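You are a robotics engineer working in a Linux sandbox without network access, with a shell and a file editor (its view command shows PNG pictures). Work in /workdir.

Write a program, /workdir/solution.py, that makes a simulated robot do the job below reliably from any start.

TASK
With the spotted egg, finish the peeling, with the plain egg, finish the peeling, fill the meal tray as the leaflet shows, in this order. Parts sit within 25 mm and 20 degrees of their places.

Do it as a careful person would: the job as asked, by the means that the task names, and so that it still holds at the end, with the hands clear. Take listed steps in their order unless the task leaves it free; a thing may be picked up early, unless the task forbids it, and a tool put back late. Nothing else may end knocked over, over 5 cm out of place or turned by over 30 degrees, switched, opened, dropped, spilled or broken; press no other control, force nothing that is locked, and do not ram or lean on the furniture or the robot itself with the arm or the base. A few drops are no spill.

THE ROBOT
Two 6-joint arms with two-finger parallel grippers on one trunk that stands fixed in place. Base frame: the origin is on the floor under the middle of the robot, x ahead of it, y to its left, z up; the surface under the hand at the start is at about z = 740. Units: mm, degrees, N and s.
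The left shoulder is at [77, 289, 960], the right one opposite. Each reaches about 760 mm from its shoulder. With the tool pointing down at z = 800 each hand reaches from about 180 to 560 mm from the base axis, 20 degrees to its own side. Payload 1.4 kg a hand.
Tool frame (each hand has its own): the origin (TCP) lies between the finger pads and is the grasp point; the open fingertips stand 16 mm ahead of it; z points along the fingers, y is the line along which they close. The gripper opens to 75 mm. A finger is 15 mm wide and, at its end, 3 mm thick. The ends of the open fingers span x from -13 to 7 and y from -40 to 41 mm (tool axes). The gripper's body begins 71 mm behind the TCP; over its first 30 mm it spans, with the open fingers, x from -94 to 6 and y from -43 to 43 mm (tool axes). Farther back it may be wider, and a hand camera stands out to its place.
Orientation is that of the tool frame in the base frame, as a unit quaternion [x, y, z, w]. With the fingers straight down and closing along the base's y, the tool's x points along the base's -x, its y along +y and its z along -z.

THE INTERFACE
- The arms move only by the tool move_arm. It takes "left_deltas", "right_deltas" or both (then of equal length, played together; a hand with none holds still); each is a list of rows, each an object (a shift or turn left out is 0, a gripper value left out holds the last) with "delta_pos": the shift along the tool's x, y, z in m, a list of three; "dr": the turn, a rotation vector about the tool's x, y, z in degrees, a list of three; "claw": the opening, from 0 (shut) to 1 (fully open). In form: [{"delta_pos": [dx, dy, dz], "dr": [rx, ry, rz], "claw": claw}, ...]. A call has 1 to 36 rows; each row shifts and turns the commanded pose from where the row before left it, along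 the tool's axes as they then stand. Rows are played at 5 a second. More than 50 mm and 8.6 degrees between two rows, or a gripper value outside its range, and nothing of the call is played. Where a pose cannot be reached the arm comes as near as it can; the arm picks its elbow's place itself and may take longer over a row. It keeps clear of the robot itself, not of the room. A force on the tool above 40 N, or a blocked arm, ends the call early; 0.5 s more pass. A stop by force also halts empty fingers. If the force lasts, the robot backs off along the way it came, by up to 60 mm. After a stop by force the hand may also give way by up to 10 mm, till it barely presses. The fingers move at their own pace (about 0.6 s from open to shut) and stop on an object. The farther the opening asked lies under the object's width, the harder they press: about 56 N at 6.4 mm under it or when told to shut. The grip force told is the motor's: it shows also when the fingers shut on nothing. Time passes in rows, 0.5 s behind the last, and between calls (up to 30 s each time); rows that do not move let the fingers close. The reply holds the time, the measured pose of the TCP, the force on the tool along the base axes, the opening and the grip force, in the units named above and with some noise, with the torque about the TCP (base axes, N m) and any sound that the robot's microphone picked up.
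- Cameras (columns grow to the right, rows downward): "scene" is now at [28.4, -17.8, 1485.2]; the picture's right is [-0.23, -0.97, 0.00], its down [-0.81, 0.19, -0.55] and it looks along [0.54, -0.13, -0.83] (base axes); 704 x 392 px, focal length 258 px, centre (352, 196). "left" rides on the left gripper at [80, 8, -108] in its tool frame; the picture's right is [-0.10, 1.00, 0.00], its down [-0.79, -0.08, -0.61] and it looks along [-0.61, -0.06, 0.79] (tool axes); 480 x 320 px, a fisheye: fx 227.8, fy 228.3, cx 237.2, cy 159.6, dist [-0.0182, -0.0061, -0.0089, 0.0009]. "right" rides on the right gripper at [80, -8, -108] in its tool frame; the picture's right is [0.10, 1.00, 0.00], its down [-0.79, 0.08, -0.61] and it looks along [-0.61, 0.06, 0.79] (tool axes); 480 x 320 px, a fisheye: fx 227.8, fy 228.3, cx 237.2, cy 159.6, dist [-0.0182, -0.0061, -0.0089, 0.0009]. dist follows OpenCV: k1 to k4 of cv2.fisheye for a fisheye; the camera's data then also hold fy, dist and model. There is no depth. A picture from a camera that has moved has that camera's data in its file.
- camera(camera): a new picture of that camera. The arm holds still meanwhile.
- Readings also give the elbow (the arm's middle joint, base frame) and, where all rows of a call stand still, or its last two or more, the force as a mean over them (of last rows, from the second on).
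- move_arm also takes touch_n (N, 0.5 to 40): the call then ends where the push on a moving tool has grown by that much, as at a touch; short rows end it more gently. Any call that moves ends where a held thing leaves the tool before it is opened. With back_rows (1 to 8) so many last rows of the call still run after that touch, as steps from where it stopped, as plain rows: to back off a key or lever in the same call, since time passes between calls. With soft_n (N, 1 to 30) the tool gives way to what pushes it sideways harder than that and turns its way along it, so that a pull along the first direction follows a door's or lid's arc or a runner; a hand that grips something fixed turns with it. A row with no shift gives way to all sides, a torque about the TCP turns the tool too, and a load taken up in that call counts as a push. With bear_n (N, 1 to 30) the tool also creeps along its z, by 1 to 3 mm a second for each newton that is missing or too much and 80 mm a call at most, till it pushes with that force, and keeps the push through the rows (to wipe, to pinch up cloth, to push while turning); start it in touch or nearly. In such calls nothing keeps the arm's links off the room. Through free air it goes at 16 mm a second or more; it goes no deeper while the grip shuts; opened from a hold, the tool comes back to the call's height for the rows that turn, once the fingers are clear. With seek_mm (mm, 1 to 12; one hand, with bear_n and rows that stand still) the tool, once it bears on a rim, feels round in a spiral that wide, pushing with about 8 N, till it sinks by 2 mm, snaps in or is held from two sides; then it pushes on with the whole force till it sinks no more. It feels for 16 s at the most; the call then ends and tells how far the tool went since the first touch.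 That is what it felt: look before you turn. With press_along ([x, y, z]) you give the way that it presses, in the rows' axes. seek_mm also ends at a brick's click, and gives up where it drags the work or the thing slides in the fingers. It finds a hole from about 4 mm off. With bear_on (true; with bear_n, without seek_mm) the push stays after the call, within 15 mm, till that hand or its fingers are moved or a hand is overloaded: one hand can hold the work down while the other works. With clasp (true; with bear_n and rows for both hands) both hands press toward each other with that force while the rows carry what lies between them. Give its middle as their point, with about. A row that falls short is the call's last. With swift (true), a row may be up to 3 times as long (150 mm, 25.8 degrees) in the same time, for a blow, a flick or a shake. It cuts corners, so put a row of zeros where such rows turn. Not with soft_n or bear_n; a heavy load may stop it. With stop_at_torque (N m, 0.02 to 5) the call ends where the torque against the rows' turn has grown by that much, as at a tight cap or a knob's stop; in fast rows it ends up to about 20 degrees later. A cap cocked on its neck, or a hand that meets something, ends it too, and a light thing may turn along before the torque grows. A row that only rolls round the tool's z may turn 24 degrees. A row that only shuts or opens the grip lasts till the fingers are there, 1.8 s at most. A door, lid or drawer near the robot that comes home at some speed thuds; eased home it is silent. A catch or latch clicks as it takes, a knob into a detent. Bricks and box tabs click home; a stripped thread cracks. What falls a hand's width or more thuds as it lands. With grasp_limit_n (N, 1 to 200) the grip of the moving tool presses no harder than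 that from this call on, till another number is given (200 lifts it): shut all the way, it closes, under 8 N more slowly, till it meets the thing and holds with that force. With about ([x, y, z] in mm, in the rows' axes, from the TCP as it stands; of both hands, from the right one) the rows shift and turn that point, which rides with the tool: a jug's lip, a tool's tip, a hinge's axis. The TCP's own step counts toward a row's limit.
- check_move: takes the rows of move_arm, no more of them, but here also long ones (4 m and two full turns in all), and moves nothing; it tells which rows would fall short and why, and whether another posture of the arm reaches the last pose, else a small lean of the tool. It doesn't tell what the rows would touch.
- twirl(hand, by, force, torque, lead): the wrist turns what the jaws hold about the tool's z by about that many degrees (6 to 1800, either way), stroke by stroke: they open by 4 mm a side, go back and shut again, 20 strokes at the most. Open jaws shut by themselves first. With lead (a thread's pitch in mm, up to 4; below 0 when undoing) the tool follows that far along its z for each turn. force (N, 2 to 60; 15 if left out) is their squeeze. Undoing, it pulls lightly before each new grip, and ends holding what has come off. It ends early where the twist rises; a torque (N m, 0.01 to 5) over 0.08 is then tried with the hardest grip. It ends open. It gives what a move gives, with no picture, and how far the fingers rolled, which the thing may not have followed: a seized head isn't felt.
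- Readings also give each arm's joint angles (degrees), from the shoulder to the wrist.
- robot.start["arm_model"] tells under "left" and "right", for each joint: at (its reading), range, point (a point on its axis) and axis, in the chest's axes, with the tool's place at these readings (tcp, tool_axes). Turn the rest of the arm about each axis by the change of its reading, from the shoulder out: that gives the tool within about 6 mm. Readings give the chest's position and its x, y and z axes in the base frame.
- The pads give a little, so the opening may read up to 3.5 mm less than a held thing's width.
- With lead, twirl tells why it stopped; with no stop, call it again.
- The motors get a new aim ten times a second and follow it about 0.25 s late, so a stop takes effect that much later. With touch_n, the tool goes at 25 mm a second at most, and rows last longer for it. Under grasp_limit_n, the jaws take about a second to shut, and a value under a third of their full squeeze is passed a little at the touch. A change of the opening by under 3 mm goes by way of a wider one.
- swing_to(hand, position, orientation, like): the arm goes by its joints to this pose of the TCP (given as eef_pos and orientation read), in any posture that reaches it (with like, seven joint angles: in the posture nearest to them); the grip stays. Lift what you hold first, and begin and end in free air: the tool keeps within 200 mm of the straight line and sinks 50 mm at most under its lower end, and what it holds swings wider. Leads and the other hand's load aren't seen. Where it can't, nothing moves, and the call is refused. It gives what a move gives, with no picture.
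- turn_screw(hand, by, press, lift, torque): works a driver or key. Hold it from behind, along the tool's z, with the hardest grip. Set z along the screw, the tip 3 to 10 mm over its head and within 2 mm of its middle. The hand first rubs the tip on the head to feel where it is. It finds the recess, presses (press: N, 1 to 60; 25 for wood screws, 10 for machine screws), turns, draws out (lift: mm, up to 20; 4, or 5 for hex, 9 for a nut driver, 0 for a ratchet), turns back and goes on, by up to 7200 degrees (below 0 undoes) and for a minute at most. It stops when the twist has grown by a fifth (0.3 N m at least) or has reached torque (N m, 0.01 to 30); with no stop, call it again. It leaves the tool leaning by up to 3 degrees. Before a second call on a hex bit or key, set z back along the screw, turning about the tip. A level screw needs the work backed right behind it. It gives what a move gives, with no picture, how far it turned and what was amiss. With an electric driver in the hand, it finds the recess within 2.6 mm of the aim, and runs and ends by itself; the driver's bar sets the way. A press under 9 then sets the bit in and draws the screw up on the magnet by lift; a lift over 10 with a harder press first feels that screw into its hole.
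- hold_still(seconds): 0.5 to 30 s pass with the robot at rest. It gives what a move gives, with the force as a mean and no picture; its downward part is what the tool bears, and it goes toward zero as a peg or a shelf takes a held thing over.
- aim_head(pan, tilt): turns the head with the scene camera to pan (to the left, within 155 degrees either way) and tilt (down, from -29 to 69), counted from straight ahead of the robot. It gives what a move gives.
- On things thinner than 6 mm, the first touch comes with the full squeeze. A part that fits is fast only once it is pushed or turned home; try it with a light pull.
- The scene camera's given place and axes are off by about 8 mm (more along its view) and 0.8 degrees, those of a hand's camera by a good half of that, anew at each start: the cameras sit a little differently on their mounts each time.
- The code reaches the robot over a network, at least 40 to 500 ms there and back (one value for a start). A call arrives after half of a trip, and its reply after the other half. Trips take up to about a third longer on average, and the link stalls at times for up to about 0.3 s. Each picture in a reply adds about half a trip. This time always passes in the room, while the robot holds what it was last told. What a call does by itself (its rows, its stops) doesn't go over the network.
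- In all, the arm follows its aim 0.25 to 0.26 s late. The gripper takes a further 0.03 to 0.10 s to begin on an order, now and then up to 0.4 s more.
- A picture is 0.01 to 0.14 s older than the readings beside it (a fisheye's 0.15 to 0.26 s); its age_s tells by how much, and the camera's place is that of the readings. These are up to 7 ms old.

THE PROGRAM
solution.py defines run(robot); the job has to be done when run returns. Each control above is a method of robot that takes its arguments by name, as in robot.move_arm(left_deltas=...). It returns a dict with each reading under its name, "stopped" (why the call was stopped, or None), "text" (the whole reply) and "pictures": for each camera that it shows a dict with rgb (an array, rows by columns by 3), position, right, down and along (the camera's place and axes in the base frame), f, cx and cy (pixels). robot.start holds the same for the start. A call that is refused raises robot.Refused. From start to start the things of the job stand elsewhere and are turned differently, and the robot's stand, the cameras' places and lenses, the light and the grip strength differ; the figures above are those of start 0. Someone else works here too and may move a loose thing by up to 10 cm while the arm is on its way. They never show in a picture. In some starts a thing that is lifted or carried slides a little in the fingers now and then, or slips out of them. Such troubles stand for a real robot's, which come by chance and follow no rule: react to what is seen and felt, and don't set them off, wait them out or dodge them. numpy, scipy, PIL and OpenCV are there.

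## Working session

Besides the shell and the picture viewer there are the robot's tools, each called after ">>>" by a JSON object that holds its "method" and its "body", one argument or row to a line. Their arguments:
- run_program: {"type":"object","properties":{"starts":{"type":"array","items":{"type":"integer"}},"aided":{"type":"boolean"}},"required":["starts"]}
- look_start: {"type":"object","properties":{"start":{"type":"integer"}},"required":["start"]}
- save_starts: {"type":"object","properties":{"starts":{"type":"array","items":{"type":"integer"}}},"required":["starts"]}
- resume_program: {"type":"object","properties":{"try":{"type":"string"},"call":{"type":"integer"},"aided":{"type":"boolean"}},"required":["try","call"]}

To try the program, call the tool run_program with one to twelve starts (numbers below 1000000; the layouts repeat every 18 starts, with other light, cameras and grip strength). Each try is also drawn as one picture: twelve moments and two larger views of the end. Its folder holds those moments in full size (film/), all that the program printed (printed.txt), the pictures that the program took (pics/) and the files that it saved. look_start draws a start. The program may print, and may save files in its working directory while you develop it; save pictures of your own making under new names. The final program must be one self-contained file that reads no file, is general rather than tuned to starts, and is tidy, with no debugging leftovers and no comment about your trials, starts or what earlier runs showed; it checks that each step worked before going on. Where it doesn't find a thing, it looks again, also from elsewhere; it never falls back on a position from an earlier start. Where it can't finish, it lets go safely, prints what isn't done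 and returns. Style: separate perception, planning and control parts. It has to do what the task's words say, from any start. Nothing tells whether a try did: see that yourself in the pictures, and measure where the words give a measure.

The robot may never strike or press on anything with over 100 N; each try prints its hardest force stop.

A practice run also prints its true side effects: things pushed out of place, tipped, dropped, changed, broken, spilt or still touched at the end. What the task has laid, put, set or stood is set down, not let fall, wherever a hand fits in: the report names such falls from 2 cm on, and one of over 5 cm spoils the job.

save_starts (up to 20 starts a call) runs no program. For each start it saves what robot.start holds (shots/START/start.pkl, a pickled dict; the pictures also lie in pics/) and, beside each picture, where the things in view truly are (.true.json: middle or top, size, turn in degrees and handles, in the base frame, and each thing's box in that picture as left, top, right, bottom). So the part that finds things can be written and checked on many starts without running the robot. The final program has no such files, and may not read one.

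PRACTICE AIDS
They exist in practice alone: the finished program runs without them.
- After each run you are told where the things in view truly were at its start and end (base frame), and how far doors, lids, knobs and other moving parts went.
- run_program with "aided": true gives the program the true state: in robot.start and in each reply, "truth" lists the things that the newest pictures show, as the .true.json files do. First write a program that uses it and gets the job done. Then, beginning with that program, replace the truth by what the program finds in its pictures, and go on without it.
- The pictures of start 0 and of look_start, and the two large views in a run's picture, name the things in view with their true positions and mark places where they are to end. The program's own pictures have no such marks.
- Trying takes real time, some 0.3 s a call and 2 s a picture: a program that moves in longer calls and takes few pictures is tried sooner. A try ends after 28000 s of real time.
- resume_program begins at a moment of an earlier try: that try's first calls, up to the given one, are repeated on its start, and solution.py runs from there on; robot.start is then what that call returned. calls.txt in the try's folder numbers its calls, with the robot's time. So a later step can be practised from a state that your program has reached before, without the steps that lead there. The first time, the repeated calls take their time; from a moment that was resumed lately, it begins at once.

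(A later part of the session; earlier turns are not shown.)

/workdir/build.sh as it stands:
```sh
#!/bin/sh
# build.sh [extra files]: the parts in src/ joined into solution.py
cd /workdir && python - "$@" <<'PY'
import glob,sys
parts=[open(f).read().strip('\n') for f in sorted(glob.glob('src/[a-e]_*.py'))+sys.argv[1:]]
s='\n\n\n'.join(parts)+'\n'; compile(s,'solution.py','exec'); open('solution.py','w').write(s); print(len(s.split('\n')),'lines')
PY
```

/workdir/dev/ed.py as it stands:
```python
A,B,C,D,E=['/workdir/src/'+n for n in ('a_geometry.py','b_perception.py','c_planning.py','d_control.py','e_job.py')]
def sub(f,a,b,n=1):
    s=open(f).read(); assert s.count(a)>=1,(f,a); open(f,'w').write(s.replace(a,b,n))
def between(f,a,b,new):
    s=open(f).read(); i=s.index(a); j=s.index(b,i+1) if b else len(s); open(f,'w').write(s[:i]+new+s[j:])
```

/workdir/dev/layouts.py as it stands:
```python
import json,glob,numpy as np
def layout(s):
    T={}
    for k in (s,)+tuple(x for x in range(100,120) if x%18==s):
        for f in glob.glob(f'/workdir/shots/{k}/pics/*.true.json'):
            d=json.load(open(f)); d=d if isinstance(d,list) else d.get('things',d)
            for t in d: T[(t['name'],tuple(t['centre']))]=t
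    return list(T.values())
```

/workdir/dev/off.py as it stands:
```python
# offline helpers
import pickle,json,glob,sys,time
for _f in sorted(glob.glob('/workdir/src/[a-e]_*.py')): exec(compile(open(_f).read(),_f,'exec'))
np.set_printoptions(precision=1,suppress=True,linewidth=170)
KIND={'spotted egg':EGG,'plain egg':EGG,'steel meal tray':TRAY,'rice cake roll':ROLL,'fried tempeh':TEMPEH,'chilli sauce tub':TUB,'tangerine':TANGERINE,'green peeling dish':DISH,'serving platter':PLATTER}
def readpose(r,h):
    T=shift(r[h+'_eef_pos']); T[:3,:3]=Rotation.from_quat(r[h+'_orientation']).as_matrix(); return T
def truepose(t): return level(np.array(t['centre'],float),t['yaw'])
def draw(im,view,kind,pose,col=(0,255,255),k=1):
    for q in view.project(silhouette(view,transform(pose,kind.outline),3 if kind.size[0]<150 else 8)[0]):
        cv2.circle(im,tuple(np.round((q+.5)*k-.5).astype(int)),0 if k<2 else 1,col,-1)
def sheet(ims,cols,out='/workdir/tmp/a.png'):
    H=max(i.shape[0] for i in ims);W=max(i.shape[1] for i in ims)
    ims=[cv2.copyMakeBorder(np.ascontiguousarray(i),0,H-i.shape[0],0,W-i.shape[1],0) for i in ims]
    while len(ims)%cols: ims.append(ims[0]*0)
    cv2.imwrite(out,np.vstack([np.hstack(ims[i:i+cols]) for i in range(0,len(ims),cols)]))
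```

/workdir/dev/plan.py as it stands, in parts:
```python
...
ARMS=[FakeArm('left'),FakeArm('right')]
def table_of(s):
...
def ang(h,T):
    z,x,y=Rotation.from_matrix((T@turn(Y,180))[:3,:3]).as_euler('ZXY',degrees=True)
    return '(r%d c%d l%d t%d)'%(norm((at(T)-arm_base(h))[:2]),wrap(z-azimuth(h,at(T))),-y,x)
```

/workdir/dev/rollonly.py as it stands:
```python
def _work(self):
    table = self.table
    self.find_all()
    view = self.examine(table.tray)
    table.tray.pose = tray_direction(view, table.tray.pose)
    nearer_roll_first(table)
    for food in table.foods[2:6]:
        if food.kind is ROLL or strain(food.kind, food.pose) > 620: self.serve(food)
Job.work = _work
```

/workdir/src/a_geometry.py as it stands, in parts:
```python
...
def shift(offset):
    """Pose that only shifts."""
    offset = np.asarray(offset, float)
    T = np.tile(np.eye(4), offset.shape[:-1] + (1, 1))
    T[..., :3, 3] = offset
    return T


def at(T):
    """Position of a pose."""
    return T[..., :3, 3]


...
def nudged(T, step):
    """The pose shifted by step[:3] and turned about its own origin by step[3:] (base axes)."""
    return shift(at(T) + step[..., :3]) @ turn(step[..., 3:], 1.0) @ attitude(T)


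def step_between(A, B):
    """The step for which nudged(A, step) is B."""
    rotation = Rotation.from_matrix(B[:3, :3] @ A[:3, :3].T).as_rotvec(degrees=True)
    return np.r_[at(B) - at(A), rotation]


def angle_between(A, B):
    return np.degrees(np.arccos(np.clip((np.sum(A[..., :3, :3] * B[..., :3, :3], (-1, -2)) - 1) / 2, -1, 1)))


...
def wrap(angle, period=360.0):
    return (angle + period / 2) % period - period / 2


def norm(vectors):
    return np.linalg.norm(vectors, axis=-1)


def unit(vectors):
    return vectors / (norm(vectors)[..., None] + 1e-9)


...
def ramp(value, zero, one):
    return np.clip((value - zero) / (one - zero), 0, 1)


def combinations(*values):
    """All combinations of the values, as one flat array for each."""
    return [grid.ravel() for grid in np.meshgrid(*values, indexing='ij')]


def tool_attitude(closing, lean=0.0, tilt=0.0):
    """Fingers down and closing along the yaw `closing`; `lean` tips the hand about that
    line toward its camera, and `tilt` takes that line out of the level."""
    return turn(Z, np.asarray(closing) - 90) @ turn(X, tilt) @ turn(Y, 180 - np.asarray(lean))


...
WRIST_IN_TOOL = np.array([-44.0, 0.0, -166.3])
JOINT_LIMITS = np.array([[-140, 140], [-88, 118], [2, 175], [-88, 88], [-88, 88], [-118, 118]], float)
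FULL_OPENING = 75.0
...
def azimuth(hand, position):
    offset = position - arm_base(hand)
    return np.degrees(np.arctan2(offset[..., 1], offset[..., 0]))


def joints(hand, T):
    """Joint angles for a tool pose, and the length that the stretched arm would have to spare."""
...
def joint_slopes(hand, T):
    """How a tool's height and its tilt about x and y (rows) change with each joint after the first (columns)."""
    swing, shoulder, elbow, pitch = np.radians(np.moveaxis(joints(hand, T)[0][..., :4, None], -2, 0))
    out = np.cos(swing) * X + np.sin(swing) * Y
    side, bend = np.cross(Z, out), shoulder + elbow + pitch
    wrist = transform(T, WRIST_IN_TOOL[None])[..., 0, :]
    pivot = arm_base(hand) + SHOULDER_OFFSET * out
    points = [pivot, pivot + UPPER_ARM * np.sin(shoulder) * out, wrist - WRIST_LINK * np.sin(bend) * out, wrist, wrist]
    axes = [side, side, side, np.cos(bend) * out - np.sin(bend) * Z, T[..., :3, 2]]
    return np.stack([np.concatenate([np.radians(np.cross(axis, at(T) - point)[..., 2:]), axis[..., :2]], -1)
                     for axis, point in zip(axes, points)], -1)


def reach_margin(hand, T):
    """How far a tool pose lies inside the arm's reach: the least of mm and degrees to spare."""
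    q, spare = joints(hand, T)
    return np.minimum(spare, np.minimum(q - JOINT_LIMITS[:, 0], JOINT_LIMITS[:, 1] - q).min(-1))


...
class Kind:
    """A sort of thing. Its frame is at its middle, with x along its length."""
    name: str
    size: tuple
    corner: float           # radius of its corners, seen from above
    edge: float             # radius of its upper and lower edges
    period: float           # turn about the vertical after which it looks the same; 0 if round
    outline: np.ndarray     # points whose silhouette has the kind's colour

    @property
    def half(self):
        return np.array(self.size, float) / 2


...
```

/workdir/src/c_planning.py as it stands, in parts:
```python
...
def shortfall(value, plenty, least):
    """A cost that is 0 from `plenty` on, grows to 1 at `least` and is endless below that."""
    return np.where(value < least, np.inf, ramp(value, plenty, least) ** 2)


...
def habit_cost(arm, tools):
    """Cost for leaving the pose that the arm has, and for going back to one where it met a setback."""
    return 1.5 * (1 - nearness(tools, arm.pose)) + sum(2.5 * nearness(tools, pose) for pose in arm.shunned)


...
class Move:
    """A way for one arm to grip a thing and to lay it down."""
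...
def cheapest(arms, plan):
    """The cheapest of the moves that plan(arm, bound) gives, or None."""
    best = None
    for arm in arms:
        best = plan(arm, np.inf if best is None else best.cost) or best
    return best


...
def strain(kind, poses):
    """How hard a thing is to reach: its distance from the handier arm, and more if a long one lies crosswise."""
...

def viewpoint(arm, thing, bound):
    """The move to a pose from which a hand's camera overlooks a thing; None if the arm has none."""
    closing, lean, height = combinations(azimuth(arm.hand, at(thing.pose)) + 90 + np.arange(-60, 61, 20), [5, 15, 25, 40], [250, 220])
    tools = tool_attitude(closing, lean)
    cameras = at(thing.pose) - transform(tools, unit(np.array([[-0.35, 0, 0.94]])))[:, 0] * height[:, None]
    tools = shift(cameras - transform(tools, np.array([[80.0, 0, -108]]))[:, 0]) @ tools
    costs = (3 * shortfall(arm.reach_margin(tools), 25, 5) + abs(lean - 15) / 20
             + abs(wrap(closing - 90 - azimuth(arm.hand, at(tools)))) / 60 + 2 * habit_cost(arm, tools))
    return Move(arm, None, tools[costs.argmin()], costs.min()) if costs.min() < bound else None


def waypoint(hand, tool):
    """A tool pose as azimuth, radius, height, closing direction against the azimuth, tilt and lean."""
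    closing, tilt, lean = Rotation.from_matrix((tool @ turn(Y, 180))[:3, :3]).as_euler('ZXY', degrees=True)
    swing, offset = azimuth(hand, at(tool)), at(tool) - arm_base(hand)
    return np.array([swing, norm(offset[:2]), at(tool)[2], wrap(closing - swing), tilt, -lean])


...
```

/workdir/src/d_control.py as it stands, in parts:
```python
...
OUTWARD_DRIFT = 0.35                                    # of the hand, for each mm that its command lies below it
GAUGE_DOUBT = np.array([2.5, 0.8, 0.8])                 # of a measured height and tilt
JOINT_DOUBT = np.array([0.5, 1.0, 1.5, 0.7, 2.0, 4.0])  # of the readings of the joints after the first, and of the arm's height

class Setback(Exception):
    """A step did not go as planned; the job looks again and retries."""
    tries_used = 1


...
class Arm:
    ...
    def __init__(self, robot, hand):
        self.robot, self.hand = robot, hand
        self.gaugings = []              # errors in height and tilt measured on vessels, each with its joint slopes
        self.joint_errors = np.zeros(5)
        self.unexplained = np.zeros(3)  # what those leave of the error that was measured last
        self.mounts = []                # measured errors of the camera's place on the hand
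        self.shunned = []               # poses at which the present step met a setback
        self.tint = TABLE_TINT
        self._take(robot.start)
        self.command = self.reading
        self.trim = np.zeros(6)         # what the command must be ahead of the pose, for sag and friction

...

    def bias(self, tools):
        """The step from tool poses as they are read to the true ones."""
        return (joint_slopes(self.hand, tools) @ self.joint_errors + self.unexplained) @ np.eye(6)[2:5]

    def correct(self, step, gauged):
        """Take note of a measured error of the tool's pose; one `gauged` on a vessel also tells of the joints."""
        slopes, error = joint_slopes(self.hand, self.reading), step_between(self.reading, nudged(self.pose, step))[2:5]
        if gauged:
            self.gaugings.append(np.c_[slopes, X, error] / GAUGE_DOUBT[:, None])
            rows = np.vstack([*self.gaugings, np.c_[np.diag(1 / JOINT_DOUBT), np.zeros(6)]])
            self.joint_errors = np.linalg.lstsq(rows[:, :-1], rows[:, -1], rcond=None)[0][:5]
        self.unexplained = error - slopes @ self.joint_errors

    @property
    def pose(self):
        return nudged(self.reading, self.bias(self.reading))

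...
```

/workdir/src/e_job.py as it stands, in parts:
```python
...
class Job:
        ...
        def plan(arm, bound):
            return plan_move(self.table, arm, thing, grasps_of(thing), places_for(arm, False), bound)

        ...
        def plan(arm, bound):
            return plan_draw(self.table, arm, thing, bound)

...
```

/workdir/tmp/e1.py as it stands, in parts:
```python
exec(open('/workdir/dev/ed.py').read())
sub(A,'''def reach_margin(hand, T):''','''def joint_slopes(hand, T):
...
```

```bash
cd /workdir && cat > tmp/e2.py <<'E'
exec(open('/workdir/dev/ed.py').read())
sub(A,'''    """How a tool's height and its tilt about x and y (rows) change with each joint after the first (columns)."""''',
'''    """How a tool's height and its tilt about x and y (rows) change with the arm's height and
    with each joint after the first (columns)."""''')
sub(A,'''    return np.stack([np.concatenate([np.radians(np.cross(axis, at(T) - point)[..., 2:]), axis[..., :2]], -1)
                     for axis, point in zip(axes, points)], -1)''','''    slopes = [np.concatenate([np.radians(np.cross(axis, at(T) - point)[..., 2:]), axis[..., :2]], -1)
              for axis, point in zip(axes, points)]
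    return np.stack([np.broadcast_to(X, out.shape), *slopes], -1)''')
between(D,'GAUGE_DOUBT =','\n\nclass Setback','''GAUGE_DOUBT = np.array([2.2, 0.8, 0.8])                 # of a measured height and tilt
JOINT_DOUBT = np.array([4.0, 0.5, 1.0, 1.5, 0.7, 2.0])  # of the arm's height and of the joints' readings
''')
between(D,"        self.gaugings = []","        self.mounts","""        self.gaugings = []              # errors in height and tilt measured on vessels, each with its joint slopes
        self.joint_errors = np.zeros(6)
        self.unexplained = np.zeros(3)  # what those leave of the error that was measured last
""")
sub(D,"        self.command = self.reading\n","        self.command = self.measured_at = self.reading\n")
between(D,'    def bias(self','    @property\n    def pose','''    def bias(self, tools):
        """The step from tool poses as they are read to the true ones."""
        away = norm(at(tools) - at(self.measured_at)) + 5 * angle_between(tools, self.measured_at)
        error = joint_slopes(self.hand, tools) @ self.joint_errors + np.multiply.outer(ramp(away, 700, 80), self.unexplained)
        return error @ np.eye(6)[2:5]

    def correct(self, step, gauged):
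        """Take note of a measured error of the tool's pose; one `gauged` on a vessel also tells of the joints."""
        slopes, error = joint_slopes(self.hand, self.reading), step_between(self.reading, nudged(self.pose, step))[2:5]
        if gauged:
            self.gaugings.append(np.c_[slopes, error] / GAUGE_DOUBT[:, None])
            rows = np.vstack([*self.gaugings, np.c_[np.diag(1 / JOINT_DOUBT), np.zeros(6)]])
            self.joint_errors = np.linalg.lstsq(rows[:, :-1], rows[:, -1], rcond=None)[0]
        self.unexplained, self.measured_at = error - slopes @ self.joint_errors, self.reading

''')
E
python tmp/e2.py; sed -i 's/^J=joint_slopes.*//' tmp/t1.py; python tmp/t1.py; (python dev/serveplan.py 0 1 2 3 4 5 6 7 8 > tmp/sp1.txt & python dev/serveplan.py 9 10 11 12 13 14 15 16 17 > tmp/sp2.txt; wait); cat tmp/sp1.txt tmp/sp2.txt; cat > tmp/t3.py <<'E'
exec(open('/workdir/dev/plan.py').read())
for s in range(18):
    tb=table_of(s); o=[]
    for f in tb.foods[2:]:
        if strain(f.kind,f.pose)>600:
            m=cheapest(ARMS,lambda a,b:viewpoint(a,f,b)); o.append((f.name,int(strain(f.kind,f.pose)),m and (round(m.cost,1),ang(m.arm.hand,m.place),int(at(m.place)[2]))))
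    print(s,o)
E
python tmp/t3.py
```

```text
32000 0.11765003204345703
0.044157981872558594
425 [3.06 1.14 1.  ] [2.14 0.71 0.63] [11.46  4.35  3.71] [9.24 3.74 3.42]
0 |spot l4 |plai l4 |firs r7 |seco Nr11@3S[602, -452, -173] r7 |temp r4 |tub r3 |tang r4 cpu20
1 |spot l4 |plai l4 |firs r6 |seco r13 |temp Dr4(49@-10) r4 |tub r3 |tang r4 cpu9
2 |spot l13 |plai l10 |firs r9 |seco r16 |temp r5 |tub r9 |tang r3 cpu12
3 |spot l6 |plai l5 |firs r6 |seco Nr10@2S[596, -292, -152] r7 |temp r4 |tub r3 |tang r3 cpu17
4 |spot l4 |plai l4 |firs r5 |seco r14 |temp r8 |tub r5 |tang l8 cpu15
5 |spot l4 |plai l4 |firs r5 |seco r13 |temp r4 |tub r3 |tang r3 cpu7
6 |spot l4 |plai l4 |firs r5 |seco Nr11@0S[593, -399, 26] r7 |temp Rr7[365, -95, -26] l10 |tub r6 |tang l6 cpu28
7 |spot l7 |plai l5 |firs r5 |seco Nr12@-3S[598, 44, -46] l7 |temp r4 |tub r5 |tang r3 cpu17
8 |spot l4 |plai l4 |firs r5 |seco Dr10(37@-31) Nr17@-11S[627, -278, 55] r8 |temp Rr8[295, -200, 103] r6 |tub r7 |tang l8 cpu35
9 |spot l4 |plai l4 |firs r12 |seco r9 |temp r4 |tub r8 |tang r3 cpu7
10 |spot l4 |plai l5 |firs r5 |seco r8 |temp Dl3(50@21) Rl18[295, -270, -82] r4 |tub r3 |tang r3 cpu13
11 |spot l4 |plai l4 |firs r5 |seco Nr10@2S[604, -276, -149] r7 |temp r6 |tub l4 |tang l9 cpu25
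12 |spot l14 |plai l9 |firs r15 |seco Rr12[330, 10, -139] l8 |temp r6 |tub r4 |tang r3 cpu24
13 |spot l5 |plai l6 |firs r6 |seco Nr16@22S[644, -437, 178] r7 |temp r4 |tub Dl4(49@0) Nl13@-4[398, 208, -139] l5 |tang r4 cpu27
14 |spot l5 |plai l5 |firs r5 |seco Nr19@35S[625, -375, 140] r7 |temp r4 |tub r3 |tang r3 cpu14
15 |spot l5 |plai l6 |firs r6 |seco Nr11@-3S[610, -301, -22] r6 |temp r5 |tub r6 |tang r4 cpu21
16 |spot l8 |plai l10 |firs r6 |seco r16 |temp Dr4(50@-28) r7 |tub r5 |tang r3 cpu16
17 |spot l9 |plai l10 |firs r6 |seco Nr14@-8S[630, -327, 42] r7 |temp r4 |tub r5 |tang r4 cpu24
0 [('first roll', 750, (np.float64(4.2), '(r545 c0 l40 t0)', 854)), ('second roll', 682, (np.float64(3.5), '(r505 c0 l25 t0)', 873)), ('tempeh', 603, (np.float64(3.0), '(r448 c0 l15 t0)', 873))]
1 [('second roll', 644, (np.float64(4.2), '(r552 c0 l40 t0)', 850)), ('tempeh', 646, (np.float64(3.0), '(r487 c0 l15 t0)', 873))]
2 [('first roll', 693, (np.float64(3.5), '(r530 c0 l25 t0)', 873)), ('tub', 689, (np.float64(4.2), '(r602 c0 l40 t0)', 846))]
3 [('first roll', 733, (np.float64(3.6), '(r554 c0 l25 t0)', 873)), ('second roll', 629, (np.float64(3.0), '(r474 c0 l15 t0)', 882))]
4 [('first roll', 730, (np.float64(3.5), '(r550 c0 l25 t0)', 873))]
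5 [('first roll', 730, (np.float64(3.5), '(r550 c0 l25 t0)', 873)), ('second roll', 662, (np.float64(3.0), '(r502 c0 l15 t0)', 882))]
6 [('first roll', 756, (np.float64(4.2), '(r552 c0 l40 t0)', 854)), ('tempeh', 611, (np.float64(3.0), '(r454 c0 l15 t0)', 873))]
7 [('first roll', 745, (np.float64(4.2), '(r614 c0 l40 t0)', 850)), ('tub', 604, (np.float64(3.5), '(r544 c0 l25 t0)', 865))]
8 [('first roll', 836, None), ('second roll', 662, (np.float64(3.0), '(r502 c0 l15 t0)', 882))]
9 [('second roll', 660, (np.float64(4.0), '(r558 c0 l25 t0)', 873)), ('tub', 664, (np.float64(4.2), '(r617 c0 l40 t0)', 846))]
10 [('first roll', 679, (np.float64(3.5), '(r499 c0 l25 t0)', 873)), ('tempeh', 723, (np.float64(3.7), '(r558 c0 l25 t0)', 860))]
11 [('first roll', 742, (np.float64(4.2), '(r535 c0 l40 t0)', 854)), ('second roll', 674, (np.float64(3.5), '(r494 c0 l25 t0)', 873))]
12 [('second roll', 713, (np.float64(3.5), '(r534 c0 l25 t0)', 873)), ('tempeh', 609, (np.float64(3.0), '(r450 c0 l15 t0)', 873))]
13 [('first roll', 792, None), ('tempeh', 614, (np.float64(3.0), '(r474 c0 l15 t0)', 873)), ('tub', 694, (np.float64(4.2), '(r607 c0 l40 t0)', 846))]
14 [('first roll', 664, (np.float64(3.2), '(r507 c0 l15 t0)', 882)), ('second roll', 773, None)]
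15 [('first roll', 745, (np.float64(4.2), '(r541 c0 l40 t0)', 854)), ('second roll', 670, (np.float64(3.5), '(r510 c0 l15 t0)', 882))]
16 [('first roll', 732, (np.float64(3.7), '(r554 c0 l25 t0)', 873)), ('tempeh', 614, (np.float64(3.5), '(r541 c0 l25 t0)', 860)), ('tub', 636, (np.float64(4.2), '(r549 c0 l40 t0)', 846))]
17 [('second roll', 788, (np.float64(4.2), '(r611 c0 l40 t0)', 850))]
```

```bash
cd /workdir && cat > tmp/e3.py <<'E'
exec(open('/workdir/dev/ed.py').read())
between(C,'def viewpoint(','def waypoint','''def viewpoint(arm, thing, bound):
    """The move to a pose from which a hand's camera overlooks a thing; None if the arm has none."""
    heading, lean, distance = combinations(np.arange(-60, 61, 20), [5, 15, 25, 40], [250, 220, 290, 330])
    tools = tool_attitude(azimuth(arm.hand, at(thing.pose)) + 90 + heading, lean)
    tools = shift(at(thing.pose)) @ tools @ shift(-CAMERA_IN_TOOL - np.outer(distance, unit(np.array([-0.35, 0, 0.94]))))
    costs = (3 * shortfall(arm.reach_margin(tools), 25, 5) + abs(lean - 15) / 20 + 4 * ramp(distance, 250, 330)
             + abs(wrap(waypoint(arm.hand, tools)[:, 3])) / 60 + 2 * habit_cost(arm, tools))
    return Move(arm, None, tools[costs.argmin()], costs.min()) if costs.min() < bound else None


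''')
sub(C,"abs(wrap(waypoint(arm.hand, tools)[:, 3])) / 60","abs(heading) / 50")
sub(A,"JOINT_LIMITS =","CAMERA_IN_TOOL = np.array([80.0, 0.0, -108.0])\nJOINT_LIMITS =")
E
python tmp/e3.py; python tmp/t3.py | grep -E "^(8|13|14|2) "; ./build.sh dev/trace.py dev/rollonly.py
```

```text
2 [('first roll', 693, (np.float64(3.5), '(r530 c0 l25 t0)', 873)), ('tub', 689, (np.float64(4.2), '(r602 c0 l40 t0)', 846))]
8 [('first roll', 836, (np.float64(6.2), '(r615 c0 l40 t0)', 869)), ('second roll', 662, (np.float64(3.0), '(r502 c0 l15 t0)', 882))]
13 [('first roll', 792, (np.float64(6.3), '(r618 c0 l40 t0)', 869)), ('tempeh', 614, (np.float64(3.0), '(r474 c0 l15 t0)', 873)), ('tub', 694, (np.float64(4.2), '(r607 c0 l40 t0)', 846))]
14 [('first roll', 664, (np.float64(3.2), '(r507 c0 l15 t0)', 882)), ('second roll', 773, (np.float64(7.4), '(r629 c0 l40 t0)', 869))]
2435 lines
```

>>> {"method": "run_program", "body": {
  "starts": [17,2,13,8,10,1],
  "aided": true
}}

```text
start 17: the program ran to its end; ended at 202 s after 126 calls; force stops 0; side effects: none; picture: runs/027_start17/film.png
truly, at the start (base frame, mm): spotted egg middle [540.0, 270.0, 765.0], turned -16.0 degrees; plain egg middle [535.0, 188.0, 765.0], turned 9.0 degrees; steel meal tray middle [538.0, -50.0, 753.0], turned -94.0 degrees; rice cake roll middle [514.0, -480.0, 758.0], turned -177.0 degrees; rice cake roll middle [708.0, -41.0, 758.0], turned 82.0 degrees; fried tempeh middle [567.0, -274.0, 753.0], turned -171.0 degrees; chilli sauce tub middle [300.0, -237.0, 754.0], turned -7.0 degrees; tangerine middle [457.0, -305.0, 767.0], turned -90.0 degrees; green peeling dish middle [540.0, 230.0, 755.0], turned -90.0 degrees; serving platter middle [565.0, -325.0, 747.0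], turned -90.0 degrees
truly, at the end (base frame, mm): spotted egg middle [540.0, 270.0, 765.0], turned -16.0 degrees; plain egg middle [535.0, 188.0, 765.0], turned 9.0 degrees; steel meal tray middle [538.0, -51.0, 753.0], turned -95.0 degrees; rice cake roll middle [519.0, 6.0, 762.0], turned -92.0 degrees; rice cake roll middle [474.0, 9.0, 762.0], turned 86.0 degrees; fried tempeh middle [567.0, -274.0, 753.0], turned -171.0 degrees; chilli sauce tub middle [300.0, -237.0, 754.0], turned -7.0 degrees; tangerine middle [457.0, -305.0, 767.0], turned -90.0 degrees; serving platter middle [565.0, -325.0, 747.0], turned -90.0 degrees; green peeling dish middle [540.0, 230.0, 755.0], turned -90.0 degrees
Setback: the right arm stopped: stopped in row 15 (right hand): the held thing left the tool; the commanded pose is now the measured one
Not done: the spotted egg is not peeled; the plain egg is not peeled; the spotted egg is not in its place; the plain egg is not in its place; the tempeh is not in its place; the tub is not in its place; the tangerine is not in its place.

start 2: the program ran to its end; ended at 350 s after 186 calls; force stops 0; side effects: none; picture: runs/027_start2/film.png
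truly, at the start (base frame, mm): spotted egg middle [540.0, 320.0, 765.0], turned -16.0 degrees; plain egg middle [535.0, 238.0, 765.0], turned 9.0 degrees; steel meal tray middle [553.0, -19.0, 753.0], turned 176.0 degrees; rice cake roll middle [648.0, -252.0, 762.0], turned 73.0 degrees; rice cake roll middle [499.0, -442.0, 758.0], turned 176.0 degrees; fried tempeh middle [357.0, -196.0, 749.0], turned 144.0 degrees; chilli sauce tub middle [749.0, -306.0, 754.0], turned 28.0 degrees; tangerine middle [457.0, -255.0, 767.0], turned -90.0 degrees; green peeling dish middle [540.0, 280.0, 755.0], turned -90.0 degrees; serving platter middle [565.0, -275.0, 747.0], turned -90.0 degrees
truly, at the end (base frame, mm): spotted egg middle [540.0, 320.0, 765.0], turned -16.0 degrees; plain egg middle [535.0, 238.0, 765.0], turned 9.0 degrees; steel meal tray middle [553.0, -19.0, 753.0], turned 176.0 degrees; rice cake roll middle [608.0, 54.0, 762.0], turned -4.0 degrees; rice cake roll middle [603.0, -1.0, 762.0], turned 176.0 degrees; fried tempeh middle [357.0, -196.0, 749.0], turned 144.0 degrees; chilli sauce tub middle [529.0, -72.0, 758.0], turned 39.0 degrees; tangerine middle [457.0, -255.0, 767.0], turned -90.0 degrees; green peeling dish middle [540.0, 280.0, 755.0], turned -90.0 degrees; serving platter middle [565.0, -275.0, 747.0], turned -90.0 degrees
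Setback: no room to set the first roll down
Setback: no way to get at the first roll
Setback: no way to get at the first roll
Not done: the spotted egg is not peeled; the plain egg is not peeled; the spotted egg is not in its place; the plain egg is not in its place; the tempeh is not in its place; the tangerine is not in its place.

start 13: the program ran to its end; ended at 448 s after 224 calls; force stops 0; side effects: none; picture: runs/027_start13/film.png
truly, at the start (base frame, mm): spotted egg middle [540.0, 320.0, 765.0], turned -16.0 degrees; plain egg middle [535.0, 238.0, 765.0], turned 9.0 degrees; steel meal tray middle [515.0, 12.0, 753.0], turned -90.0 degrees; rice cake roll middle [800.0, -307.0, 758.0], turned 138.0 degrees; rice cake roll middle [538.0, -335.0, 762.0], turned 149.0 degrees; fried tempeh middle [568.0, -223.0, 753.0], turned -105.0 degrees; chilli sauce tub middle [702.0, 35.0, 754.0], turned -59.0 degrees; tangerine middle [446.0, -243.0, 767.0], turned -96.0 degrees; green peeling dish middle [540.0, 280.0, 755.0], turned -90.0 degrees; serving platter middle [551.0, -274.0, 747.0], turned -96.0 degrees
truly, at the end (base frame, mm): spotted egg middle [540.0, 320.0, 765.0], turned -16.0 degrees; plain egg middle [535.0, 238.0, 765.0], turned 9.0 degrees; steel meal tray middle [515.0, 12.0, 753.0], turned -90.0 degrees; rice cake roll middle [448.0, 68.0, 762.0], turned -90.0 degrees; rice cake roll middle [495.0, 65.0, 762.0], turned -91.0 degrees; fried tempeh middle [567.0, -223.0, 753.0], turned -106.0 degrees; chilli sauce tub middle [571.0, -19.0, 758.0], turned -89.0 degrees; tangerine middle [444.0, -243.0, 767.0], turned -96.0 degrees; green peeling dish middle [540.0, 280.0, 755.0], turned -90.0 degrees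; serving platter middle [549.0, -275.0, 747.0], turned -97.0 degrees
Setback: no room to set the second roll down
Setback: no way to get at the tub
Setback: the tub is not where it was expected
Setback: the tub is not where it was expected
Setback: the tub is not where it was expected
Not done: the spotted egg is not peeled; the plain egg is not peeled; the spotted egg is not in its place; the plain egg is not in its place; the first roll is not in its place; the second roll is not in its place; the tempeh is not in its place; the tangerine is not in its place.

start 8: the program ran to its end; ended at 168 s after 90 calls; force stops 0; side effects: none; picture: runs/027_start8/film.png
truly, at the start (base frame, mm): spotted egg middle [540.0, 320.0, 765.0], turned -16.0 degrees; plain egg middle [535.0, 238.0, 765.0], turned 9.0 degrees; steel meal tray middle [547.0, 1.0, 753.0], turned -19.0 degrees; rice cake roll middle [797.0, -292.0, 758.0], turned 115.0 degrees; rice cake roll middle [602.0, -275.0, 762.0], turned -90.0 degrees; fried tempeh middle [278.0, -195.0, 749.0], turned 143.0 degrees; chilli sauce tub middle [485.0, -324.0, 758.0], turned -93.0 degrees; tangerine middle [457.0, -255.0, 767.0], turned -90.0 degrees; green peeling dish middle [540.0, 280.0, 755.0], turned -90.0 degrees; serving platter middle [565.0, -275.0, 747.0], turned -90.0 degrees
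truly, at the end (base frame, mm): spotted egg middle [540.0, 320.0, 765.0], turned -16.0 degrees; plain egg middle [535.0, 238.0, 765.0], turned 9.0 degrees; steel meal tray middle [547.0, 1.0, 753.0], turned -19.0 degrees; rice cake roll middle [467.0, -44.0, 762.0], turned 162.0 degrees; rice cake roll middle [487.0, 0.0, 762.0], turned -14.0 degrees; fried tempeh middle [278.0, -195.0, 749.0], turned 143.0 degrees; chilli sauce tub middle [482.0, -324.0, 758.0], turned -93.0 degrees; tangerine middle [453.0, -255.0, 767.0], turned -89.0 degrees; green peeling dish middle [540.0, 280.0, 755.0], turned -90.0 degrees; serving platter middle [560.0, -274.0, 747.0], turned -90.0 degrees
Not done: the spotted egg is not peeled; the plain egg is not peeled; the spotted egg is not in its place; the plain egg is not in its place; the tempeh is not in its place; the tub is not in its place; the tangerine is not in its place.

start 10: the program ran to its end; ended at 204 s after 115 calls; force stops 0; side effects: none; picture: runs/027_start10/film.png
truly, at the start (base frame, mm): spotted egg middle [540.0, 270.0, 765.0], turned -16.0 degrees; plain egg middle [535.0, 188.0, 765.0], turned 9.0 degrees; steel meal tray middle [427.0, -65.0, 753.0], turned -100.0 degrees; rice cake roll middle [616.0, -362.0, 762.0], turned -93.0 degrees; rice cake roll middle [502.0, -343.0, 762.0], turned -144.0 degrees; fried tempeh middle [640.0, -85.0, 749.0], turned -62.0 degrees; chilli sauce tub middle [388.0, -402.0, 758.0], turned 120.0 degrees; tangerine middle [404.0, -329.0, 767.0], turned -93.0 degrees; green peeling dish middle [540.0, 230.0, 755.0], turned -90.0 degrees; serving platter middle [511.0, -356.0, 747.0], turned -93.0 degrees
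truly, at the end (base frame, mm): spotted egg middle [540.0, 270.0, 765.0], turned -16.0 degrees; plain egg middle [535.0, 188.0, 765.0], turned 9.0 degrees; steel meal tray middle [426.0, -65.0, 753.0], turned -100.0 degrees; rice cake roll middle [367.0, 5.0, 762.0], turned -99.0 degrees; rice cake roll middle [411.0, -6.0, 762.0], turned -101.0 degrees; fried tempeh middle [367.0, -130.0, 753.0], turned -101.0 degrees; chilli sauce tub middle [388.0, -402.0, 758.0], turned 120.0 degrees; tangerine middle [404.0, -329.0, 767.0], turned -93.0 degrees; serving platter middle [511.0, -356.0, 747.0], turned -93.0 degrees; green peeling dish middle [540.0, 230.0, 755.0], turned -90.0 degrees
Not done: the spotted egg is not peeled; the plain egg is not peeled; the spotted egg is not in its place; the plain egg is not in its place; the tub is not in its place; the tangerine is not in its place.

start 1: the program ran to its end; ended at 179 s after 94 calls; force stops 0; side effects: none; picture: runs/027_start1/film.png
truly, at the start (base frame, mm): spotted egg middle [540.0, 270.0, 765.0], turned -16.0 degrees; plain egg middle [535.0, 188.0, 765.0], turned 9.0 degrees; steel meal tray middle [435.0, -86.0, 753.0], turned -4.0 degrees; rice cake roll middle [569.0, -483.0, 758.0], turned 22.0 degrees; rice cake roll middle [672.0, -114.0, 758.0], turned 29.0 degrees; fried tempeh middle [586.0, -329.0, 753.0], turned -96.0 degrees; chilli sauce tub middle [525.0, -377.0, 758.0], turned -90.0 degrees; tangerine middle [457.0, -305.0, 767.0], turned -90.0 degrees; green peeling dish middle [540.0, 230.0, 755.0], turned -90.0 degrees; serving platter middle [565.0, -325.0, 747.0], turned -90.0 degrees
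truly, at the end (base frame, mm): spotted egg middle [540.0, 270.0, 765.0], turned -16.0 degrees; plain egg middle [535.0, 188.0, 765.0], turned 9.0 degrees; steel meal tray middle [435.0, -87.0, 753.0], turned -4.0 degrees; rice cake roll middle [377.0, -103.0, 762.0], turned -7.0 degrees; rice cake roll middle [375.0, -150.0, 762.0], turned -4.0 degrees; fried tempeh middle [509.0, -136.0, 753.0], turned 176.0 degrees; chilli sauce tub middle [525.0, -377.0, 758.0], turned -90.0 degrees; tangerine middle [457.0, -305.0, 767.0], turned -90.0 degrees; serving platter middle [565.0, -325.0, 747.0], turned -90.0 degrees; green peeling dish middle [540.0, 230.0, 755.0], turned -90.0 degrees
Not done: the spotted egg is not peeled; the plain egg is not peeled; the spotted egg is not in its place; the plain egg is not in its place; the tub is not in its place; the tangerine is not in its place.
```

```bash
cd /workdir && cut -c1-220 runs/027_start13/trace.txt
```

```text
  4 t7 survey cpu4.2 dish(-17,-6,0;1) tray(-16,-1,0;0) plat(-14,4,0;0) firs(-15,5,-0;0) seco(-19,5,-0;2) tub(-20,-0,0;0) spot(-14,-3,0;45)~-4 plai(-16,-3,0;19)~-4 temp(-14,4,0;1) tang(-13,3,0;0) leaflet [752.9   6.4   3.
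  4 t7 plan cpu0.0 None
  7 t18 look#0 l[466, 35, 872](r484 c0 l15 t0) bias [-2.  -0.8  0.1] by [-2.  -0.8  0.1] tray(-1,-0,0;-0) cpu0.5
  7 t18 plan cpu1.0 6.2 r[510, -322, 771](r450 c-27 l17 t0) -> r[486, 46, 770](r548 c50 l17 t-7) gap9
 11 t30 look#1 r[508, -322, 828](r448 c-27 l16 t-1) bias [ 0.  -1.   1.2] by [ 0.  -1.   1.2] plat(4,-2,0;-3) firs(0,-1,-0;-3) temp(8,-2,0;-3) cpu0.6
 16 t37 look#2 r[526, -327, 799](r466 c-30 l17 t0) bias [-0.3 -1.1  1.2] by [-0.2 -0.2  0.1] plat(5,-4,0;-3) firs(1,-3,-0;-3) temp(9,-4,0;-3) cpu0.3
 17 t40 down r[526, -330, 773](r466 c-30 l17 t0) miss [ 0.2 -1.4  2.  -0.  -0.  -0.1]
 20 t45 grip 15 r[525, -330, 768](r465 c-30 l16 t0) opening 37.0 force 14.3
 24 t55 look#3 r[484, 44, 811](r545 c50 l15 t-8) bias [-4.3 -1.9 -0.6] by [-4.  -0.9 -0.6] tray(-6,1,0;-3) held firs(-3,4,-3;-4) [ 0.  -1.   0.4  0.6  0.6  0.5] cpu0.3
 30 t66 let go 46.5
 32 t67 look#4 r[477, 57, 825](r548 c46 l18 t-8) bias [-4.5 -1.9 -0.9] by [ 0.1  0.1 -0.2] tray(-7,0,0;-3) firs(-5,3,-1;-3) cpu0.7
 32 t67 SERVED first roll [-1.6 -0.   1.1]
 32 t67 plan cpu0.3 None
 32 t67 plan cpu7.2 4.2 r[778, -300, 763](r718 c-39 l17 t0) -> r[442, 66, 766](r529 c43 l17 t0) gap9
 32 t67 relay cpu8.3 600
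 32 t67 plan cpu0.1 None
 32 t67 plan cpu0.0 None
 35 t82 look#5 r[694, -298, 853](r634 c0 l39 t0) bias [ 0.9 -1.7  0.9] by [ 5.1  0.  -0. ] seco(9,-6,-0;-4) cpu0.5
 35 t82 plan cpu0.2 None
 35 t82 plan cpu7.9 4.7 l[807, -311, 763](r964 c-6 l5 t0) -> l[442, 73, 767](r444 c-62 l5 t0) gap9
 35 t82 relay cpu8.9 600
 35 t82 plan cpu0.1 None
 35 t82 plan cpu0.9 17.0 r[787, -302, 772](r727 c-45 l43 t47) -> r[656, -464, 773](r618 c-10 l43 t39) gap5
 38 t99 look#6 r[744, -341, 824](r685 c-42 l42 t46) bias [-2.9 -1.8  1.2] by [ 1. -0.  0.] seco(15,-6,-0;-3) cpu0.9
 43 t107 look#7 r[765, -314, 808](r705 c-43 l43 t47) bias [-1.2 -1.9  1.1] by [ 1.9 -0.   0. ] seco(14,-2,-0;-1) cpu0.2
 46 t112 down r[787, -292, 777](r726 c-44 l44 t47) miss [ 2.7 -1.7  5.3 -0.5 -1.1 -0. ]
 52 t121 grip 30 r[787, -289, 774](r726 c-45 l43 t47) opening 35.4 force 26.4
 56 t128 look#8 r[641, -457, 806](r601 c-13 l40 t38) bias [-2.2 -1.5  0.8] by [-0.  0.  0.] held seco(12,-8,1;-4) [  1.2   0.    4.4   2.  -10.    3.3] cpu0.2
 59 t131 look#9 r[640, -468, 815](r603 c-6 l34 t38) bias [-2.1 -1.4  0.6] by [-0.  0. -0.] held seco(10,-6,0;-5) [ 0.4 -0.3 -0.5  0.3  0.3 -0.2] cpu0.2
 65 t142 let go 50.5
 67 t143 look#10 r[631, -514, 835](r609 c0 l38 t40) bias [-0.6 -1.4  0.6] by [ 1.6 -0.  -0. ] seco(11,-4,-0;-3) cpu0.5
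 67 t143 plan cpu0.8 8.9 r[662, -461, 765](r622 c-9 l35 t0) -> r[441, 51, 769](r518 c44 l35 t0) gap9
 70 t149 look#11 r[663, -460, 820](r623 c-9 l35 t0) bias [-1.5 -1.3  1.5] by [-1.3  0.  -0. ] seco(3,-1,-0;-3) cpu0.2
 74 t154 look#12 r[655, -459, 796](r615 c-9 l35 t0) bias [-1.1 -1.3  1.5] by [0.4 0.  0. ] seco(4,-3,-0;-3) cpu0.2
 75 t157 down r[654, -462, 766](r615 c-9 l35 t0) miss [-0.3 -1.   0.9 -0.2 -0.  -0.1]
 77 t161 grip 15 r[652, -460, 762](r613 c-8 l34 t0) opening 36.8 force 15.2
 81 t172 look#13 r[440, 47, 813](r515 c44 l33 t0) bias [-4.8 -1.4 -1.5] by [-1.4 -0.3 -0.8] tray(-6,-1,0;-2) firs(-4,2,-1;-1) held seco(-4,6,-3;-3) [ 0.1 -0.8 -1.5 -0.1  0.2  1. ] cpu0.7
 81 t172 SETBACK no room to set the second roll down
 85 t178 look#14 r[354, 43, 800](r451 c36 l33 t0) bias [-5.2 -1.4 -1.7] by [-0.7  0.  -0.1] tray(-8,-4,0;-2) held seco(-4,6,-2;-3) [ 0.   0.8 -0.7 -0.2  0.5 -0.9] cpu0.7
 92 t190 let go 52.3
 94 t192 look#15 r[357, 52, 817](r460 c36 l36 t0) bias [-5.  -1.4 -1.8] by [ 0.4 -0.  -0. ] tray(-7,-4,0;-2) seco(-5,4,-0;-1) cpu1.0
 94 t192 plan cpu3.7 6.3 l[356, 68, 763](r376 c-55 l5 t0) -> l[441, 68, 767](r446 c-61 l5 t0) gap9
 98 t210 look#16 l[355, 70, 821](r374 c-55 l5 t0) bias [ 0.5 -0.7  0.5] by [ 2.5 -0.2  0.4] tray(-1,-2,0;-1) seco(0,-2,-0;-1) cpu0.8
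103 t218 look#17 l[362, 61, 793](r385 c-54 l4 t0) bias [ 1.1 -0.8  0.5] by [ 0.6 -0.   0. ] seco(1,-2,-0;-1) cpu0.3
104 t220 down l[362, 61, 765](r385 c-54 l4 t0) miss [ 0.4 -0.3  1.7  0.1 -0.1  0.1]
106 t224 grip 15 l[362, 62, 762](r384 c-54 l5 t0) opening 36.7 force 15.3
110 t230 look#18 l[444, 68, 808](r449 c-59 l4 t0) bias [-2.7 -0.9  0. ] by [-3.7 -0.1 -0.4] tray(1,1,0;-0) firs(1,1,-1;-1) held seco(1,1,-3;0) [ 1.6 -0.2 -1.4 -0.4  0.6  0. ] cpu0.5
116 t240 let go 46.2
118 t241 look#19 l[449, 70, 816](r452 c-59 l5 t0) bias [-3.  -0.8  0. ] by [-0.3  0.1  0. ] tray(0,1,0;-0) seco(1,1,-1;-1) firs(2,0,-1;0) cpu0.7
118 t241 SERVED second roll [ 1.5  0.8 -0.2]
118 t241 plan cpu0.4 None
118 t241 plan cpu2.6 2.7 l[677, 31, 770](r672 c53 l34 t0) -> l[568, -4, 774](r591 c-29 l35 t0) gap9
118 t241 relay cpu3.3 120
118 t241 plan cpu0.1 None
118 t241 plan cpu0.0 None
121 t251 look#20 l[601, 69, 849](r588 c0 l37 t1) bias [3.8 1.3 0.9] by [5.1 2.1 1. ] tray(-6,7,0;-2) tub(1,3,0;0) cpu0.6
121 t251 plan cpu0.3 None
121 t251 plan cpu2.3 2.5 r[698, 41, 771](r723 c-58 l29 t0) -> r[561, -10, 774](r578 c27 l29 t0) gap9
121 t251 relay cpu3.2 120
121 t251 plan cpu0.2 17.1 l[698, 41, 765](r688 c-7 l50 t0) -> l[326, -56, 765](r444 c3 l50 t0) gap9
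125 t260 look#21 l[698, 41, 814](r688 c-7 l49 t0) bias [3.3 1.4 0.5] by [-0.  0.  0.] tub(6,-2,0;0) cpu0.4
125 t260 SETBACK no way to get at the tub
129 t267 let go 84.9
129 t267 plan cpu0.3 None
129 t267 plan cpu2.8 2.5 r[703, 36, 771](r725 c-57 l29 t0) -> r[561, -10, 774](r578 c27 l29 t0) gap9
129 t267 relay cpu3.7 120
129 t267 plan cpu0.1 None
129 t267 plan cpu0.7 14.5 l[700, 36, 768](r692 c-7 l50 t10) -> l[388, 212, 768](r339 c25 l50 t10) gap9
132 t274 look#22 l[696, 28, 832](r691 c-6 l50 t9) bias [2.8 1.5 0.6] by [-0.5 -0.   0. ] tub(3,-2,0;0) cpu0.2
138 t283 look#23 l[695, 31, 792](r689 c-6 l49 t10) bias [2.8 1.4 0.7] by [ 0.  0. -0.] MISSING tub cpu0.3
138 t283 SETBACK the tub is not where it was expected
142 t290 let go 77.4
142 t290 plan cpu0.0 None
145 t293 look#24 l[624, 66, 847](r611 c0 l40 t0) bias [4.6 1.4 0.3] by [ 2.4  0.3 -0.3] tray(-2,7,0;-2) tub(5,2,0;0) cpu0.3
145 t293 plan cpu0.3 None
145 t293 plan cpu3.1 2.7 r[710, 43, 770](r735 c-147 l35 t0) -> r[564, -11, 774](r580 c28 l34 t0) gap9
145 t293 relay cpu4.2 120
145 t293 plan cpu0.1 None
145 t293 plan cpu0.7 17.6 l[699, 40, 770](r689 c-7 l51 t20) -> l[393, 201, 770](r347 c-73 l51 t19) gap9
148 t303 look#25 l[688, 25, 826](r685 c-6 l51 t19) bias [2.3 1.7 0.2] by [-1.9  0.  -0. ] tub(4,-2,0;0) cpu0.1
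154 t311 look#26 l[692, 27, 791](r688 c-6 l51 t20) bias [2.3 1.7 0.2] by [-0. -0. -0.] MISSING tub cpu0.3
154 t311 SETBACK the tub is not where it was expected
158 t318 let go 79.2
158 t318 plan cpu0.0 None
161 t322 look#27 l[627, 66, 845](r613 c0 l39 t0) bias [4.6 1.4 0.4] by [2.9 0.3 0.4] tray(-3,7,0;-2) tub(4,2,0;0) cpu0.3
161 t322 plan cpu0.4 None
161 t322 plan cpu3.1 2.7 r[706, 44, 770](r732 c-117 l35 t0) -> r[563, -11, 774](r580 c28 l35 t0) gap9
161 t322 relay cpu4.0 120
161 t322 plan cpu0.1 None
161 t322 plan cpu0.8 19.7 l[699, 40, 768](r689 c-7 l50 t9) -> l[386, 193, 768](r342 c8 l50 t10) gap9
164 t331 look#28 l[694, 35, 824](r687 c-6 l49 t9) bias [3.3 1.7 0.2] by [-1.1  0.  -0. ] tub(4,-3,0;0) cpu0.1
169 t338 look#29 l[697, 30, 797](r691 c-7 l50 t10) bias [3.4 1.7 0.2] by [ 0. -0.  0.] MISSING tub cpu0.2
169 t338 SETBACK the tub is not where it was expected
173 t345 let go 77.4
173 t345 plan cpu0.0 None
176 t348 look#30 l[626, 65, 845](r613 c0 l39 t0) bias [4.9 1.5 0.6] by [2.1 0.3 0.3] tray(-3,7,0;-2) tub(4,1,0;0) cpu0.3
176 t348 plan cpu0.3 None
176 t348 plan cpu3.3 2.7 r[706, 43, 770](r731 c-117 l35 t0) -> r[563, -11, 774](r580 c28 l34 t0) gap9
176 t348 relay cpu4.4 120
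176 t348 plan cpu0.1 None
176 t348 plan cpu0.9 21.7 l[698, 39, 770](r689 c-7 l51 t20) -> l[386, 189, 770](r344 c28 l51 t19) gap9
179 t358 look#31 l[688, 24, 825](r686 c-5 l51 t19) bias [2.4 2.  0.4] by [-2.2 -0.  -0. ] tub(5,-2,0;0) cpu0.2
184 t365 look#32 l[694, 26, 798](r690 c-6 l51 t20) bias [2.4 1.9 0.4] by [-0. -0.  0.] tub(11,-2,0;0) cpu0.2
186 t369 down l[703, 37, 771](r694 c-7 l51 t19) miss [-1.3  1.2  1.5 -0.3  0.3  0.5]
189 t375 grip 15 l[705, 35, 768](r697 c-7 l51 t20) opening 45.7 force 13.3
193 t383 look#33 l[386, 191, 814](r343 c28 l52 t18) bias [-3.3 -0.   0.3] by [-3.5 -1.3 -1. ] dish(-6,-4,0;-2) seco(6,5,-1;-4) held tub(8,5,-6;0) same cpu1.6
199 t395 let go 51.2
201 t396 look#34 l[388, 165, 825](r355 c32 l51 t19) bias [ 0.  -0.8 -0.1] by [ 3.1 -0.8 -0.4] dish(-2,-2,0;-1) tub(-2,-2,0;0) seco(21,-12,-1;-1) firs(13,38,-1;86) cpu2.4
201 t396 plan cpu2.6 4.6 l[376, 186, 770](r335 c29 l35 t0) -> l[564, 0, 774](r586 c-31 l35 t0) gap9
204 t405 look#35 l[377, 186, 826](r336 c29 l34 t0) bias [ 1.5 -1.2 -0.1] by [ 1.4 -0.4  0.3] tray(-1,2,0;0) dish(-1,-0,0;1) tub(-1,0,0;0) cpu1.3
207 t411 look#36 l[376, 189, 802](r335 c29 l35 t0) bias [ 2.8 -1.3 -0.2] by [ 1.3 -0.1 -0.2] tray(-1,2,0;0) dish(0,-0,0;1) tub(0,0,0;0) cpu1.2
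209 t416 down l[378, 188, 770](r336 c29 l34 t0) miss [ 0.  -0.1 -0.1  0.   0.3  0. ]
211 t420 grip 15 l[377, 188, 769](r335 c29 l34 t0) opening 46.6 force 13.9
215 t428 look#37 l[567, 2, 820](r588 c-28 l34 t0) bias [-0.  -0.4  0.1] by [-2.3  0.1  0.6] tray(-1,-11,0;-0) held tub(0,-3,-1;0) [-0.  -0.5  0.1 -0.   0.7 -0. ] cpu0.3
221 t439 let go 62.1
223 t440 look#38 l[567, -15, 824](r596 c-28 l35 t0) bias [-0.2 -0.3  0.1] by [-0.2  0.1  0. ] tray(0,-11,0;-0) tub(-0,-2,0;0) cpu0.3
223 t440 SERVED tub [-0.2  0.9 59.9]
224 t448 end pics 40 cpu 99
```

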